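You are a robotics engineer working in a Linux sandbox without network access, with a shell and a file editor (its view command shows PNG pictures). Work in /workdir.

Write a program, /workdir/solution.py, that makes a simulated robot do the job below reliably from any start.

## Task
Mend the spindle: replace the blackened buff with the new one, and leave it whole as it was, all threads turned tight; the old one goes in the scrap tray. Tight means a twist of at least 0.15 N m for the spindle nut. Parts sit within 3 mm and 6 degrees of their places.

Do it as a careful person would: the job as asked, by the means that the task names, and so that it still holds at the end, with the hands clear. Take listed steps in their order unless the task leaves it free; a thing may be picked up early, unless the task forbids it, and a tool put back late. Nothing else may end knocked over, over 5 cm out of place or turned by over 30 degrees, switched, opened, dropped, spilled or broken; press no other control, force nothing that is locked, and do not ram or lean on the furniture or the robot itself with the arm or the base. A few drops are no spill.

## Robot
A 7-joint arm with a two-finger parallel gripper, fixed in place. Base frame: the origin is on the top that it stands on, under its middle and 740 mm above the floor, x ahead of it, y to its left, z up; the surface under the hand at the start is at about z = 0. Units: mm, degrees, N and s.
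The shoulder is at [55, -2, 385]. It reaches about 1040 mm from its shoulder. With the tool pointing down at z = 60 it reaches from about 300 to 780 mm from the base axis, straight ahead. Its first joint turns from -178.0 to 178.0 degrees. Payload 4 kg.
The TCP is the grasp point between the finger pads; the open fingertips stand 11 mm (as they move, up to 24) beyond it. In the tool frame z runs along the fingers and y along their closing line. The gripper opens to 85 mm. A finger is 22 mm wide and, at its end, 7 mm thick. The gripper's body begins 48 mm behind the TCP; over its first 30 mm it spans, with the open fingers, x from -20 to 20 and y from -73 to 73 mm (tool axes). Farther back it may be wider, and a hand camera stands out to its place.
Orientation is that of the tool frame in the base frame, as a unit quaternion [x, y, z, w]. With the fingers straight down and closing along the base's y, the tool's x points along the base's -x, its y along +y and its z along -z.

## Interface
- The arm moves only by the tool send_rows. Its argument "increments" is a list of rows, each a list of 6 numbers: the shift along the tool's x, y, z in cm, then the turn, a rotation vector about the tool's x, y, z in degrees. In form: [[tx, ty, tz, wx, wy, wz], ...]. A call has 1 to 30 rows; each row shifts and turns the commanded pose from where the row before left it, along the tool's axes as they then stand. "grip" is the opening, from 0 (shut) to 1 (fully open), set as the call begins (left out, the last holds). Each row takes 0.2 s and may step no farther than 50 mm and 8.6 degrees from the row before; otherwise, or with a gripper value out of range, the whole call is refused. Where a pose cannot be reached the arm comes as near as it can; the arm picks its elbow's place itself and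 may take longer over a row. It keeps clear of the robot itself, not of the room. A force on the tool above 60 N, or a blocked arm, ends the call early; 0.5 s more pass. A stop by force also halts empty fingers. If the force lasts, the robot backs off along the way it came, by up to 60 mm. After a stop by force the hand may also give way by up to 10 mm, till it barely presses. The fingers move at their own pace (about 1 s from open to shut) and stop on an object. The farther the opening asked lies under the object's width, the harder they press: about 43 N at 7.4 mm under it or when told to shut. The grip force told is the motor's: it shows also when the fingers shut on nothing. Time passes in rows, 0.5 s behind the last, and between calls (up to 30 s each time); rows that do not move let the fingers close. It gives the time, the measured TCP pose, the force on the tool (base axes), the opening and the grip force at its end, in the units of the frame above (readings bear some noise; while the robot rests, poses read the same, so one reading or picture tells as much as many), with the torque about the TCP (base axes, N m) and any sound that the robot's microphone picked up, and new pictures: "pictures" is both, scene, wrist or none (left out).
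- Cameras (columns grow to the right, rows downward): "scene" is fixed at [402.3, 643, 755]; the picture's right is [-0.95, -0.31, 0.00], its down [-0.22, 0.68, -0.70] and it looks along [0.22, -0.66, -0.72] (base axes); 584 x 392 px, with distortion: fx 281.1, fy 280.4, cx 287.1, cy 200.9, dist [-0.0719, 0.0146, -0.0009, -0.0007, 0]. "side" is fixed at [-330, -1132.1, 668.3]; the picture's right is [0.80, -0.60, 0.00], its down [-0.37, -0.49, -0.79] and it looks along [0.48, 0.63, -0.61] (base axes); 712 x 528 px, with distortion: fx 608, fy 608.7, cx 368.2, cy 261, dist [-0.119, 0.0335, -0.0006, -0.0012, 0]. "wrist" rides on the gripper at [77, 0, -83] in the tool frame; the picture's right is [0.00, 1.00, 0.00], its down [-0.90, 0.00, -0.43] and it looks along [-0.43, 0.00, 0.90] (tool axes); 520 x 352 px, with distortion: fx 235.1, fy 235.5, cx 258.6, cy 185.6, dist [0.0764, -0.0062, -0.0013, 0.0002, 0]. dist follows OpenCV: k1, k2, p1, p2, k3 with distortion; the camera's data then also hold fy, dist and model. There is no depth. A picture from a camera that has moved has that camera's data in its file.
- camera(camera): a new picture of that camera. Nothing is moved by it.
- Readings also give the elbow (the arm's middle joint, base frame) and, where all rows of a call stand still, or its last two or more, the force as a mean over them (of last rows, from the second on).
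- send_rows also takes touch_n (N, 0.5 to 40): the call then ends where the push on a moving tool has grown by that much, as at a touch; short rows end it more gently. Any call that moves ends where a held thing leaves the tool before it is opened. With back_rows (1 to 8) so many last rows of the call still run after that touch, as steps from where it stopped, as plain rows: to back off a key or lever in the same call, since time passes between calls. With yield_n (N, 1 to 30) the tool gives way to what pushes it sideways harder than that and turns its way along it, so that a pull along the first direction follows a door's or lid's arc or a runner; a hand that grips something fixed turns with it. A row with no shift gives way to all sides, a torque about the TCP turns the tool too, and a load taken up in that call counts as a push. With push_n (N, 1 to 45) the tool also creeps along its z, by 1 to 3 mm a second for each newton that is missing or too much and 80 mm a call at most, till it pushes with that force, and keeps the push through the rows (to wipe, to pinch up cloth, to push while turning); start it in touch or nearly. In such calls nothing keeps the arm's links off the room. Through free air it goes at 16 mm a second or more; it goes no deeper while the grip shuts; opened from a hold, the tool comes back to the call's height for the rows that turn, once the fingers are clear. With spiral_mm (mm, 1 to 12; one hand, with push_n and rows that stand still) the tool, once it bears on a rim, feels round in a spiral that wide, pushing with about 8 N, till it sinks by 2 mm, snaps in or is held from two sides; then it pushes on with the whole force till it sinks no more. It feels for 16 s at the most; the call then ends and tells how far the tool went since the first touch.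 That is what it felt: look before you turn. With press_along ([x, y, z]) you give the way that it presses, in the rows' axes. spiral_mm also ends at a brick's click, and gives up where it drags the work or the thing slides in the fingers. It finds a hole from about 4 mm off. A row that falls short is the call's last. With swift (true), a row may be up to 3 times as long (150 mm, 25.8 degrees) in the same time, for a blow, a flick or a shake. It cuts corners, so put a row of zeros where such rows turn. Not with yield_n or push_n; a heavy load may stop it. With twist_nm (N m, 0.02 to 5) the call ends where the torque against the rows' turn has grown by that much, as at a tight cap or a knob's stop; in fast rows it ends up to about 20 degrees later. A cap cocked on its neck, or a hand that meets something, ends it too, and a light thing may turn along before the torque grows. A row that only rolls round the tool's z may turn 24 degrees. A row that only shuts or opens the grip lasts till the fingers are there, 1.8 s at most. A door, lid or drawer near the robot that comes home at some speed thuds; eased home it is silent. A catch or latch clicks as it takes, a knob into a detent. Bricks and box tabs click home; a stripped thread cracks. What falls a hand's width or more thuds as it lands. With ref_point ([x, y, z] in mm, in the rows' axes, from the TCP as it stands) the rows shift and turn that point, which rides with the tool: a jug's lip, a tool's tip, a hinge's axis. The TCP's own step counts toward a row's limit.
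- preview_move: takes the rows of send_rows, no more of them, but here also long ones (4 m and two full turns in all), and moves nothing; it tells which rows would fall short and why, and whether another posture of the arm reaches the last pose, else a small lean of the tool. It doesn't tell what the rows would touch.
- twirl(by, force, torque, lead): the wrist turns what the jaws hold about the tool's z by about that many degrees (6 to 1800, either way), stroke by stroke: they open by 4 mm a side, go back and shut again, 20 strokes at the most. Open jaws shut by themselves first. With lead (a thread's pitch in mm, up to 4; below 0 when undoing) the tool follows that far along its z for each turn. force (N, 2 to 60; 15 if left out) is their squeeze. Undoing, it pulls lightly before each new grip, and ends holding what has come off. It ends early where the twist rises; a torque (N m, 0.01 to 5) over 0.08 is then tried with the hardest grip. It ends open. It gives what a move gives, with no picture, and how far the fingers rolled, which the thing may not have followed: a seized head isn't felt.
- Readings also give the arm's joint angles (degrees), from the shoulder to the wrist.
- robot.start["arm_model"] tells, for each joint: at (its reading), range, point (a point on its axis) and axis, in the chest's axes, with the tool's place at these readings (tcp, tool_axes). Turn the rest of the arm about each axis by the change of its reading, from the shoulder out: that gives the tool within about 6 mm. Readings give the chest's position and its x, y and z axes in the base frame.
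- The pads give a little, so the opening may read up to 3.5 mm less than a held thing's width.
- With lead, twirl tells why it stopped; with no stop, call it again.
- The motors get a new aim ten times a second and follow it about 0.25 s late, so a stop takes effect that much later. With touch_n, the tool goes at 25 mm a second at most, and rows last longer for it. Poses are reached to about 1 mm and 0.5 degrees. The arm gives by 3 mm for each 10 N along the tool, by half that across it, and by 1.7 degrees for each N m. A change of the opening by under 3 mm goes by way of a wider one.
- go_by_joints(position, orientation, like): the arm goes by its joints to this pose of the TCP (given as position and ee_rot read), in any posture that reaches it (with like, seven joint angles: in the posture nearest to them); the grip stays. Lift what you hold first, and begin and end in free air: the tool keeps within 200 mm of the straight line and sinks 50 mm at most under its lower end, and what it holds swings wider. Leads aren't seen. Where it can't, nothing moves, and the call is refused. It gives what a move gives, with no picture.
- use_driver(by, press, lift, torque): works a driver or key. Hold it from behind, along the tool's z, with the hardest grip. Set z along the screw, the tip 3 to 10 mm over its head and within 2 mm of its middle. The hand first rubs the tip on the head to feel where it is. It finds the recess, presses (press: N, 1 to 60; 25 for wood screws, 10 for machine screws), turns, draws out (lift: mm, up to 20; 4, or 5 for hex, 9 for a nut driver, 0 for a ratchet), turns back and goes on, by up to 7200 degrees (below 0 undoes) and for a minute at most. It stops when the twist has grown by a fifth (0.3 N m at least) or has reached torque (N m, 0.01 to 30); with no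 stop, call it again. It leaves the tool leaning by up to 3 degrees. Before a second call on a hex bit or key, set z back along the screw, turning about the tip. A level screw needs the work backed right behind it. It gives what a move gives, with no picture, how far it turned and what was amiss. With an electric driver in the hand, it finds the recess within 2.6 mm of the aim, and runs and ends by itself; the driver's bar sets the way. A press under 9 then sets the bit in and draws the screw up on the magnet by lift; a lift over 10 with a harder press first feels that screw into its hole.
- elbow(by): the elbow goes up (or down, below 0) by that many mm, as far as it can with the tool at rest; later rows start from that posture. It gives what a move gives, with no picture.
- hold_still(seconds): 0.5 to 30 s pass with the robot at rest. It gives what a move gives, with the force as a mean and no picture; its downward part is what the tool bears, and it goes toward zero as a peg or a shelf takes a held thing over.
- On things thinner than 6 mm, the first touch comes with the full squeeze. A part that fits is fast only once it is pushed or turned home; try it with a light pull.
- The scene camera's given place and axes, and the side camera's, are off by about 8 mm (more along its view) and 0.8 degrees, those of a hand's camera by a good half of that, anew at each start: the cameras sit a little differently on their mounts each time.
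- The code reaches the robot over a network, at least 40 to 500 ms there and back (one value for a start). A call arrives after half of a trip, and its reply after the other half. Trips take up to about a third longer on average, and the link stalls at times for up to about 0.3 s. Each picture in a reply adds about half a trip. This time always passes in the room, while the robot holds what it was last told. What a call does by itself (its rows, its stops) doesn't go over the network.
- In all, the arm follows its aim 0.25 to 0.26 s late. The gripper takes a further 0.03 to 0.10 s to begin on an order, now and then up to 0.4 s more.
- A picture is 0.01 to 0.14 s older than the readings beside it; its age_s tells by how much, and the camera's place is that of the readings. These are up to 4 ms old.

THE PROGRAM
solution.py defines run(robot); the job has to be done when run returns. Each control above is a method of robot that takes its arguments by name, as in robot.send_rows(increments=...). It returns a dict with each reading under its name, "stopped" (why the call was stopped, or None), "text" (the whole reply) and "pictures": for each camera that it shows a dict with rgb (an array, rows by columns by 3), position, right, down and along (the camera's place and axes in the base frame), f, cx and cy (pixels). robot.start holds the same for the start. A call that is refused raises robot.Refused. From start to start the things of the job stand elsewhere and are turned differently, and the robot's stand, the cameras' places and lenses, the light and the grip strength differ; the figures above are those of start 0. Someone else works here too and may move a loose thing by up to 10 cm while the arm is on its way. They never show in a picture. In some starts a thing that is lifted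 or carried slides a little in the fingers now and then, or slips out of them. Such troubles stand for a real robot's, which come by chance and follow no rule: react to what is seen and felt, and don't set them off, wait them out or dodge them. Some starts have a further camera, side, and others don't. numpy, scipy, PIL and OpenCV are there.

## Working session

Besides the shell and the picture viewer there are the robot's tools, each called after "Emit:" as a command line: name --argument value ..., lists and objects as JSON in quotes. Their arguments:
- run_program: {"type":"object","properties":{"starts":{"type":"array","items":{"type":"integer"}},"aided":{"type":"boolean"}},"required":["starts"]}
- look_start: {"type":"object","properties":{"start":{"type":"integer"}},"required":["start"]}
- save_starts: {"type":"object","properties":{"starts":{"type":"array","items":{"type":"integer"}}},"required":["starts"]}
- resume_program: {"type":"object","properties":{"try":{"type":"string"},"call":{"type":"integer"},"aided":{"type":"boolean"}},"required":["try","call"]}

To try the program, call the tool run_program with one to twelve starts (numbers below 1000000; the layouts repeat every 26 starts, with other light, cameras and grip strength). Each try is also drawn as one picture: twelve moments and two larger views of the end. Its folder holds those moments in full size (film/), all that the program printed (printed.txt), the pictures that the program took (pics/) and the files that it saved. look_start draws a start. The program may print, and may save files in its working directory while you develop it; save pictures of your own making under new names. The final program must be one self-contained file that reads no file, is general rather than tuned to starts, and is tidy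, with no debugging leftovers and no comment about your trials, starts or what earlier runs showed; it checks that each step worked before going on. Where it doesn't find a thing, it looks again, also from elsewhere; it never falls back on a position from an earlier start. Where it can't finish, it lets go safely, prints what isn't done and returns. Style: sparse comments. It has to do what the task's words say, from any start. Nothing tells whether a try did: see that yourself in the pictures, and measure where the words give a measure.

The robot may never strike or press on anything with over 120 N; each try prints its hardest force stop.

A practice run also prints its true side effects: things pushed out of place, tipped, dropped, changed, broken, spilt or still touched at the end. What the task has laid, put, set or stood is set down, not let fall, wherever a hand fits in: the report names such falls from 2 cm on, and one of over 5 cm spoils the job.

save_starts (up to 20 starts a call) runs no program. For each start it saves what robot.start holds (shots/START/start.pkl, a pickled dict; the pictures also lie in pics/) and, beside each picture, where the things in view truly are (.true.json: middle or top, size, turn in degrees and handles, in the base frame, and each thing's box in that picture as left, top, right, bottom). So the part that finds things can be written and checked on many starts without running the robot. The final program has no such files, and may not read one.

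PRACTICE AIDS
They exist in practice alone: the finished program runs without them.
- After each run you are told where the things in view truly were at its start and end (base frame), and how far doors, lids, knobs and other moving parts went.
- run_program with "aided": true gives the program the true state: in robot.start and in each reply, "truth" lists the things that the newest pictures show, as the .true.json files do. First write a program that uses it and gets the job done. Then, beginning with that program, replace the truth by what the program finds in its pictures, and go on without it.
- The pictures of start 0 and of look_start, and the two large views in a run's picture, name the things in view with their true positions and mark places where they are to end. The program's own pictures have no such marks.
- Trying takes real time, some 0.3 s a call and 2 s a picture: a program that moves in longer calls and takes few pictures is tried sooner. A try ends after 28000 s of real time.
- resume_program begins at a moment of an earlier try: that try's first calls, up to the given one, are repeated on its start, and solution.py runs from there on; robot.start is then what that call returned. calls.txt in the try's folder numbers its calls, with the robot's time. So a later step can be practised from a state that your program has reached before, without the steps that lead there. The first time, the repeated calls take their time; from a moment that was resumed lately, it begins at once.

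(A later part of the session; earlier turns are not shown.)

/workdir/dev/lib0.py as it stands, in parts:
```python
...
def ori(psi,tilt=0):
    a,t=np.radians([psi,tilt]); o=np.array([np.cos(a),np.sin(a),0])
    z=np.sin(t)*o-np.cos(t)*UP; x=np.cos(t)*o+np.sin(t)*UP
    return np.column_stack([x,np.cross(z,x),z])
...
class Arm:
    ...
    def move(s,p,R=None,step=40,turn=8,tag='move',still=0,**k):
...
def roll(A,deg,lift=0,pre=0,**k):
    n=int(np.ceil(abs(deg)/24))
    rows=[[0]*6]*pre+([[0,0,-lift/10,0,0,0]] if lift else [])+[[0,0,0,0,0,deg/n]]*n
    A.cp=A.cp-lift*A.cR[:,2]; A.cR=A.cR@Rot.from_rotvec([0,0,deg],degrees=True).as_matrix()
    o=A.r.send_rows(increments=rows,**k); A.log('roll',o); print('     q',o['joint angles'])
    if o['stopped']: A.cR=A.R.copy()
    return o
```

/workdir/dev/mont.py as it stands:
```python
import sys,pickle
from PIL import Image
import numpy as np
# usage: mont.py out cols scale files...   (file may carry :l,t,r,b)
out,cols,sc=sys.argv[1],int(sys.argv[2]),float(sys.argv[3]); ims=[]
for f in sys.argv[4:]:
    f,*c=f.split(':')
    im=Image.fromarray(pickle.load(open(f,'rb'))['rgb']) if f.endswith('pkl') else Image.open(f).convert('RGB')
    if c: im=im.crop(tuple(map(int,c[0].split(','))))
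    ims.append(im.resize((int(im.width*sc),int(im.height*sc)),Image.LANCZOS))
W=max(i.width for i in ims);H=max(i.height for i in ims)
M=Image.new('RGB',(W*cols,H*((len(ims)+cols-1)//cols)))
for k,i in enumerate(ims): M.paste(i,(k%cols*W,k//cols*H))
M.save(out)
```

```bash
cd /workdir; python3 - <<'E'
import pickle,numpy as np
from PIL import Image
W,H=356,264
M=Image.new('RGB',(W*5,H*4))
for i,s in enumerate(range(9,26)):
    d=pickle.load(open(f'/workdir/shots/{s}/start.pkl','rb'))
    c='side' if 'side' in d['pictures'] else 'scene'
    if c!='side': print(s,'no side')
    M.paste(Image.fromarray(d['pictures'][c]['rgb']).resize((W,H)),(i%5*W,i//5*H))
M.save('z.png')
for s in range(26):
    d=pickle.load(open(f'/workdir/shots/{s}/start.pkl','rb'))
    w=d['pictures']['wrist']; from scipy.spatial.transform import Rotation as Rot
    R=Rot.from_quat(d['ee_rot']).as_matrix()
    if s%3==0: print(s,(R.T@(w['position']-d['position'])).round(1),(R.T@w['along']).round(3),w['f'],w['cx'],w['cy'],w['dist'],d['pictures']['scene']['position'],d['pictures']['scene']['model'],d['pictures']['scene']['f'])
E
```

```text
0 [ 76.7  -0.7 -83.8] [-0.43   0.     0.903] 235.1 258.6 185.6 [ 0.0764 -0.0062 -0.0013  0.0002  0.    ] [402.3 643.  755. ] radial 281.1
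3 [ 76.8   0.4 -83.9] [-0.43   0.001  0.903] 235.1 258.6 185.6 [ 0.0764 -0.0062 -0.0013  0.0002  0.    ] [219.6 492.5 755.1] radial 328.9
6 [ 77.4  -0.3 -83.9] [-0.433 -0.001  0.902] 235.1 258.6 185.6 [ 0.0764 -0.0062 -0.0013  0.0002  0.    ] [223.6 491.  758.5] radial 329.0
9 [ 76.4   0.4 -83.7] [-0.428  0.002  0.904] 235.1 258.6 185.6 [ 0.0764 -0.0062 -0.0013  0.0002  0.    ] [ 393.5 -646.7  595. ] radial 260.7
12 [ 77.3   0.1 -83.8] [-0.431  0.     0.903] 235.1 258.6 185.6 [ 0.0764 -0.0062 -0.0013  0.0002  0.    ] [ 392.4 -501.5  595.5] radial 282.0
15 [ 77.1  -0.1 -83.6] [-0.43  -0.001  0.903] 235.1 258.6 185.6 [ 0.0764 -0.0062 -0.0013  0.0002  0.    ] [394.  495.7 755.1] radial 269.5
18 [ 76.2  -0.3 -84. ] [-0.431  0.001  0.902] 235.1 258.6 185.6 [ 0.0764 -0.0062 -0.0013  0.0002  0.    ] [ 392.6 -491.3  753.4] radial 278.6
21 [ 76.3  -0.3 -83.7] [-0.431  0.002  0.902] 235.1 258.6 185.6 [ 0.0764 -0.0062 -0.0013  0.0002  0.    ] [ 394.5 -642.7  597.2] radial 298.1
24 [ 76.4   0.2 -83.7] [-0.43  -0.001  0.903] 235.1 258.6 185.6 [ 0.0764 -0.0062 -0.0013  0.0002  0.    ] [ 396.  -642.5  596.3] radial 291.7
```

View /workdir/z.png

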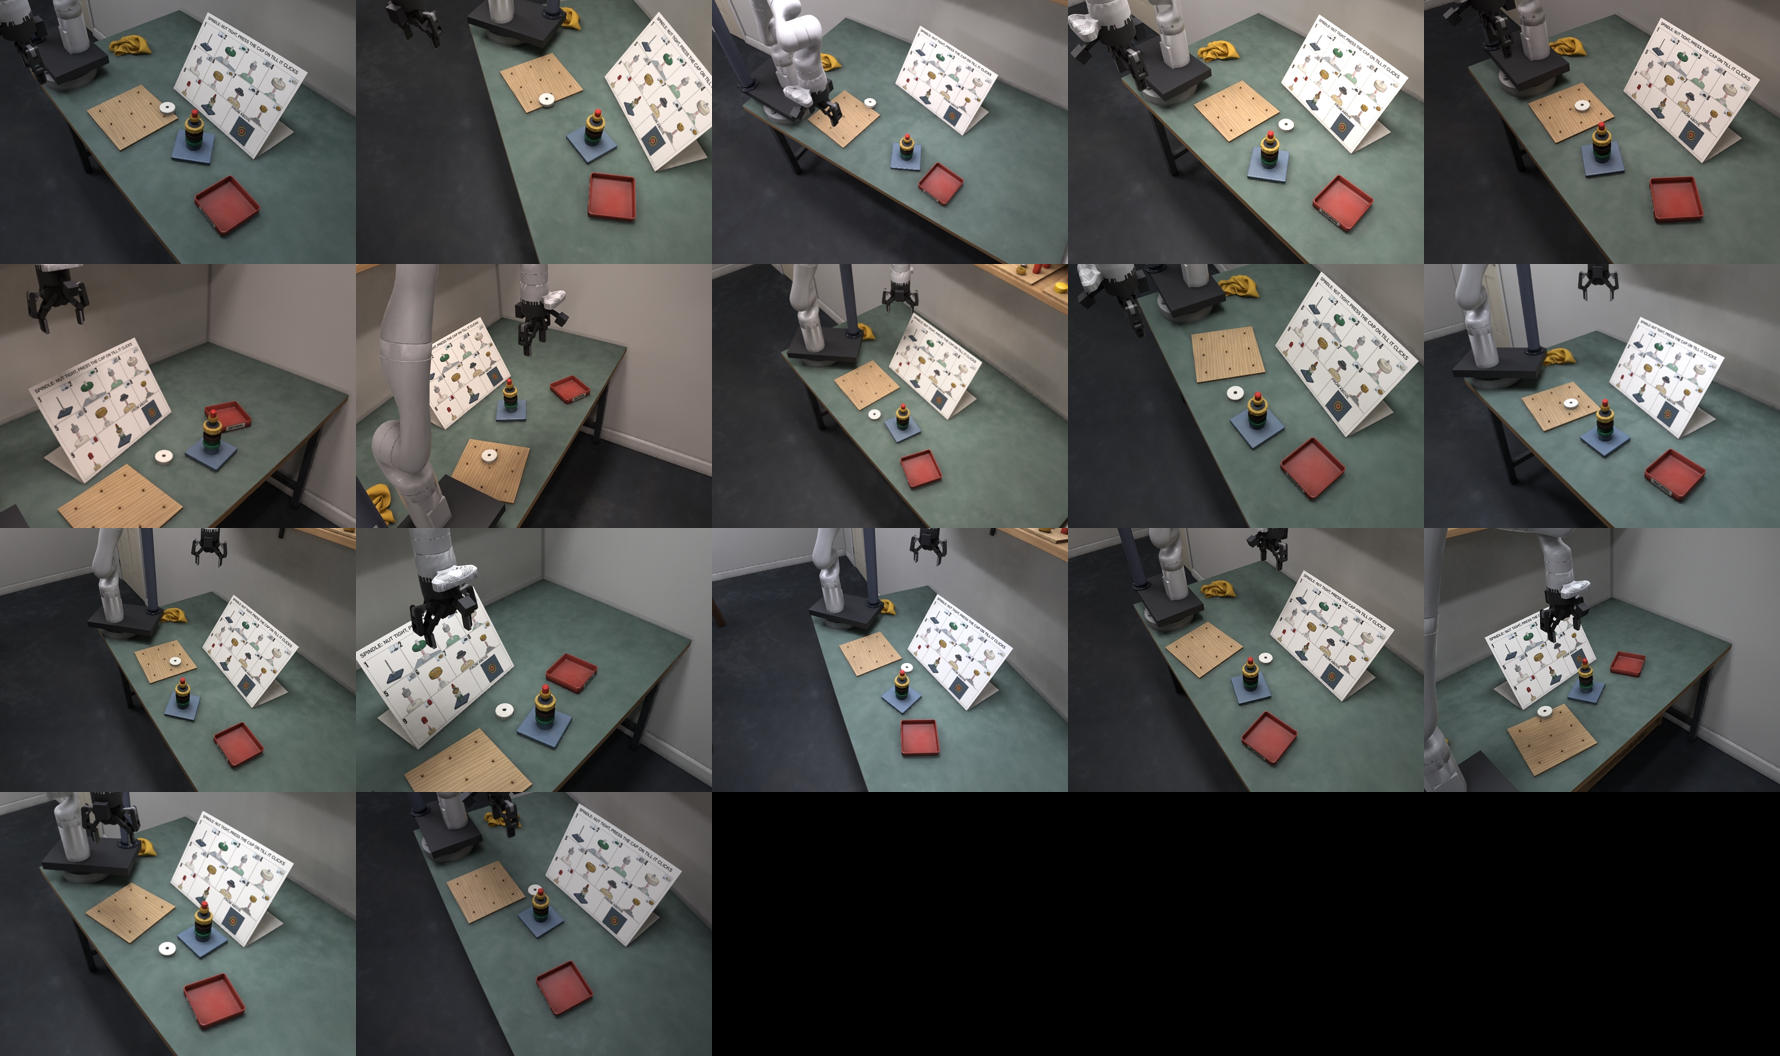

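```bash
cd /workdir; python3 - <<'E'
import pickle,numpy as np,glob
np.set_printoptions(precision=2,suppress=True)
from scipy.spatial.transform import Rotation as Rot
L=[]
for f in sorted(glob.glob('runs/00[78]*/*.pkl')):
    d=pickle.load(open(f,'rb'))
    if d['f']>300: continue
    R=d['R']; C=np.column_stack([d['right'],d['down'],d['along']])
    L.append([*(R.T@(d['position']-d['p'])),*Rot.from_matrix(R.T@C).as_euler('xyz',degrees=True)])
L=np.array(L); print(len(L),L.mean(0),L.std(0))
E
python3 dev/mont.py z.png 2 1.6 shots/5/pics/000_scene.png shots/6/pics/000_scene.png shots/0/pics/000_scene.png shots/4/pics/000_scene.png
```

```text
43 [ 77.58  -0.06 -83.72 -25.51   0.05  90.02] [0.36 0.29 0.33 0.06 0.07 0.05]
```

View /workdir/z.png

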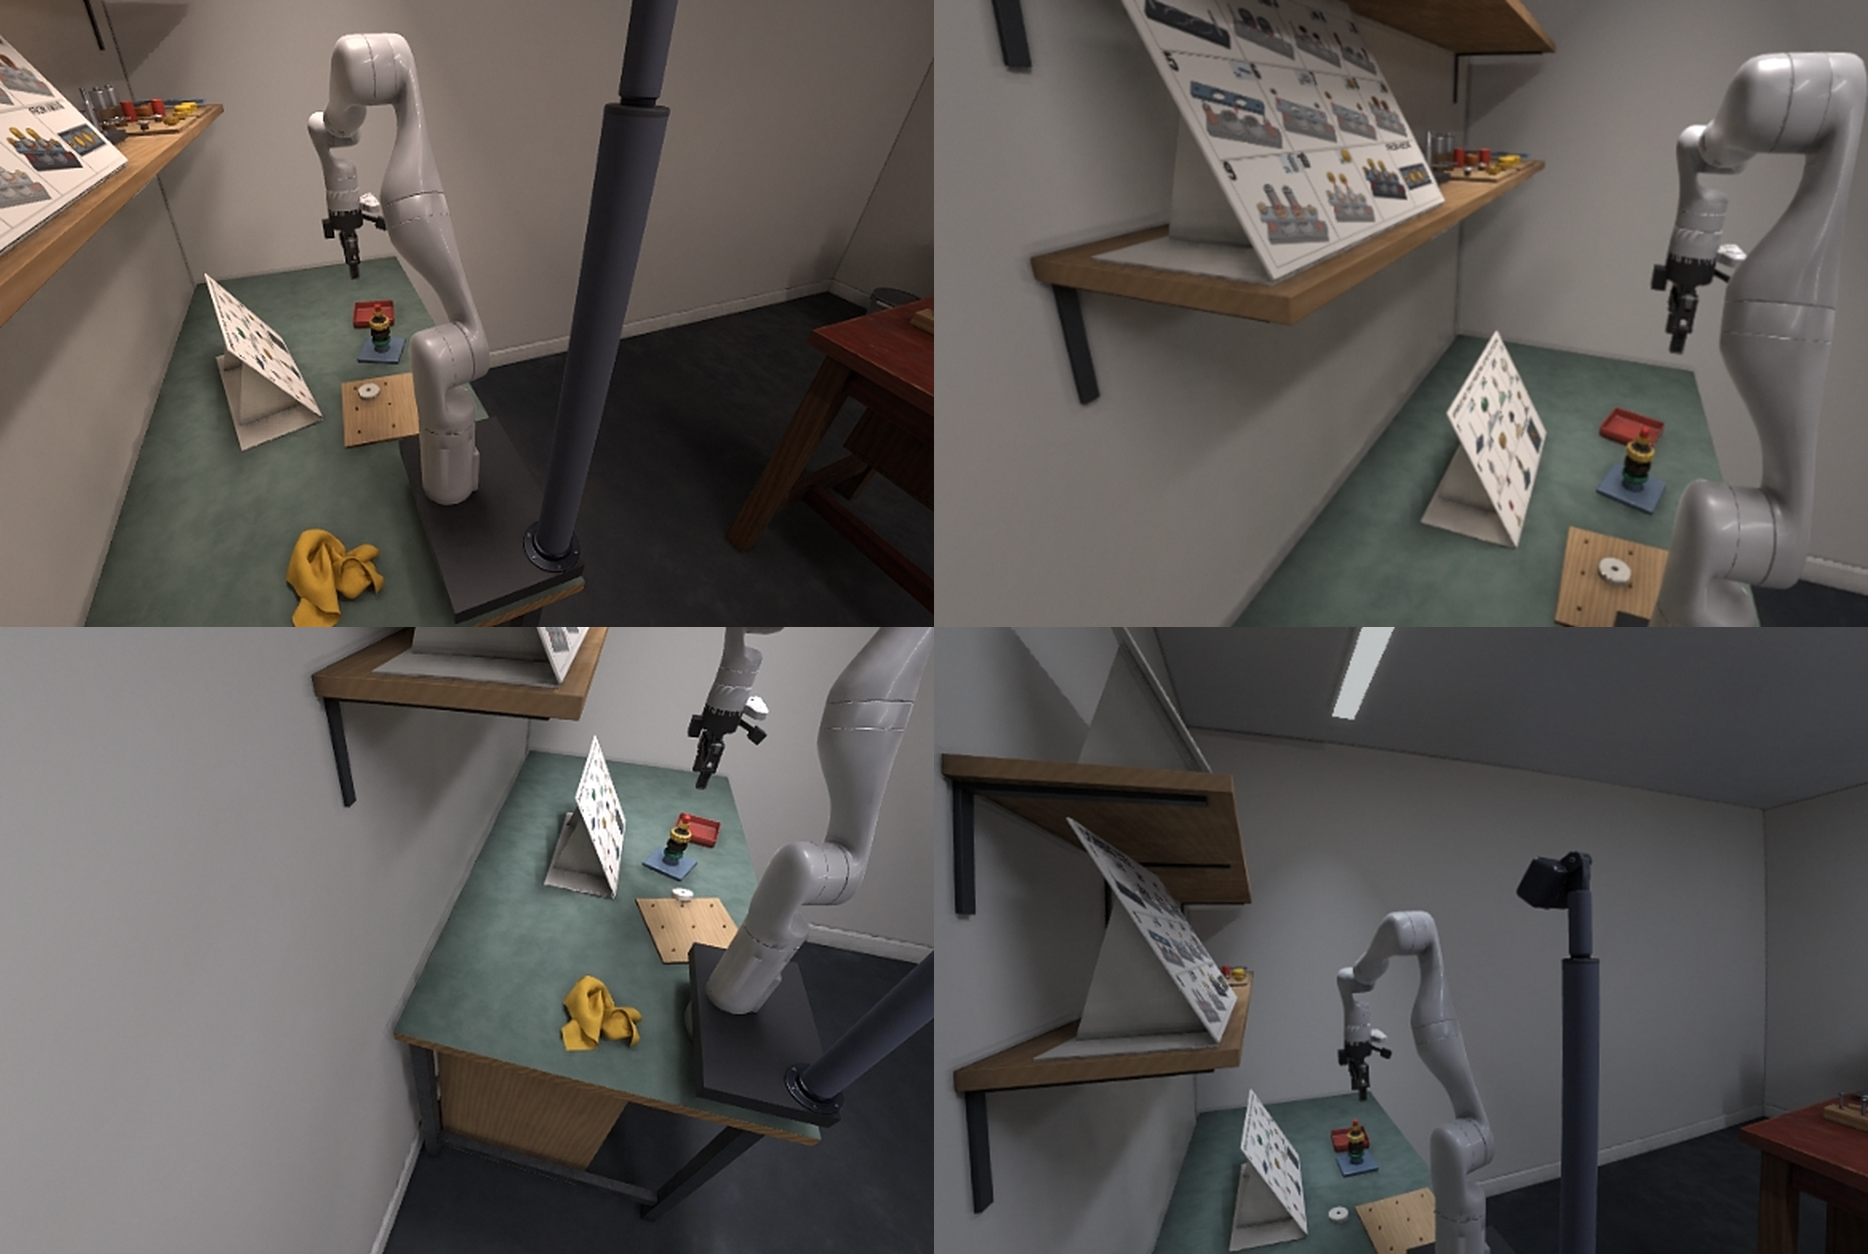

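```bash
cd /workdir; python3 - <<'E'
import pickle,numpy as np,cv2
np.set_printoptions(precision=0,suppress=True)
def ray(s,u,v):
    c=pickle.load(open(f'shots/{s}/start.pkl','rb'))['pictures']['scene']
    K=np.array([[c['f'],0,c['cx']],[0,c['fy'],c['cy']],[0,0,1]])
    x,y=cv2.undistortPoints(np.array([[[u,v]]],float),K,c['dist'])[0,0]
    d=x*c['right']+y*c['down']+c['along']; return c['position'],d/np.linalg.norm(d)
def tri(L):
    A=sum(np.eye(3)-np.outer(d,d) for o,d in L); b=sum((np.eye(3)-np.outer(d,d))@o for o,d in L); p=np.linalg.solve(A,b)
    return p,[round(np.linalg.norm(np.cross(p-o,d))) for o,d in L]
print('front corner',tri([ray(6,227,186),ray(0,366,44),ray(4,192.5,261)]))
print('wall corner',tri([ray(6,61,161),ray(0,195,31),ray(4,13,277)]))
for s,uv in [(6,(382,101)),(5,(139,66))]:
    o,d=ray(s,*uv); print(o+d*(600-o[2])/d[2])
for s,uv in [(0,(247,254)),(0,(332,78)),(0,(455,94)),(0,(512,314))]:
    o,d=ray(s,*uv); print('table',o+d*(0-o[2])/d[2])
E
cd dev; cat > e8.py <<'E'
def run(robot):
    A=Arm(robot)
    S=np.array(A.T['spindle stand']['centre'],float); S[2]=0
    psi=np.degrees(np.arctan2(S[1],S[0])); R=ori(psi); out=R[:,0]; lat=R[:,1]
    def look(name,p,R,**k):
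        o=A.move(p,R,step=48,turn=8.4,still=1,pictures='wrist',**k); print(o['joint angles'],o['elbow'])
        d=dict(o['pictures']['wrist']); d['p']=A.p; d['R']=A.R; d['truth']=dict(A.T); d['gap']=o['finger_gap']
        pickle.dump(d,open(name+'.pkl','wb'))
    look('v0',S-60*out+[0,0,370],ori(psi,0))
    look('v1',S+20*out+[0,0,350],ori(psi,20))
    look('v2',S+[0,0,215],ori(psi,0))
    roll(A,-84); look('v3',S+[0,0,200],A.cR)
    roll(A,168); look('v4',S+[0,0,200],A.cR)
E
cat lib0.py e8.py > ../solution.py
```

```text
front corner (array([422., 185., 638.]), [5, 13, 15])
wall corner (array([675., 210., 642.]), [4, 23, 19])
[  427. -1434.   600.]
[  461. -1461.   600.]
table [680. 208.   0.]
table [  708. -1251.     0.]
table [  -80. -1287.    -0.]
table [-105.  168.    0.]
```

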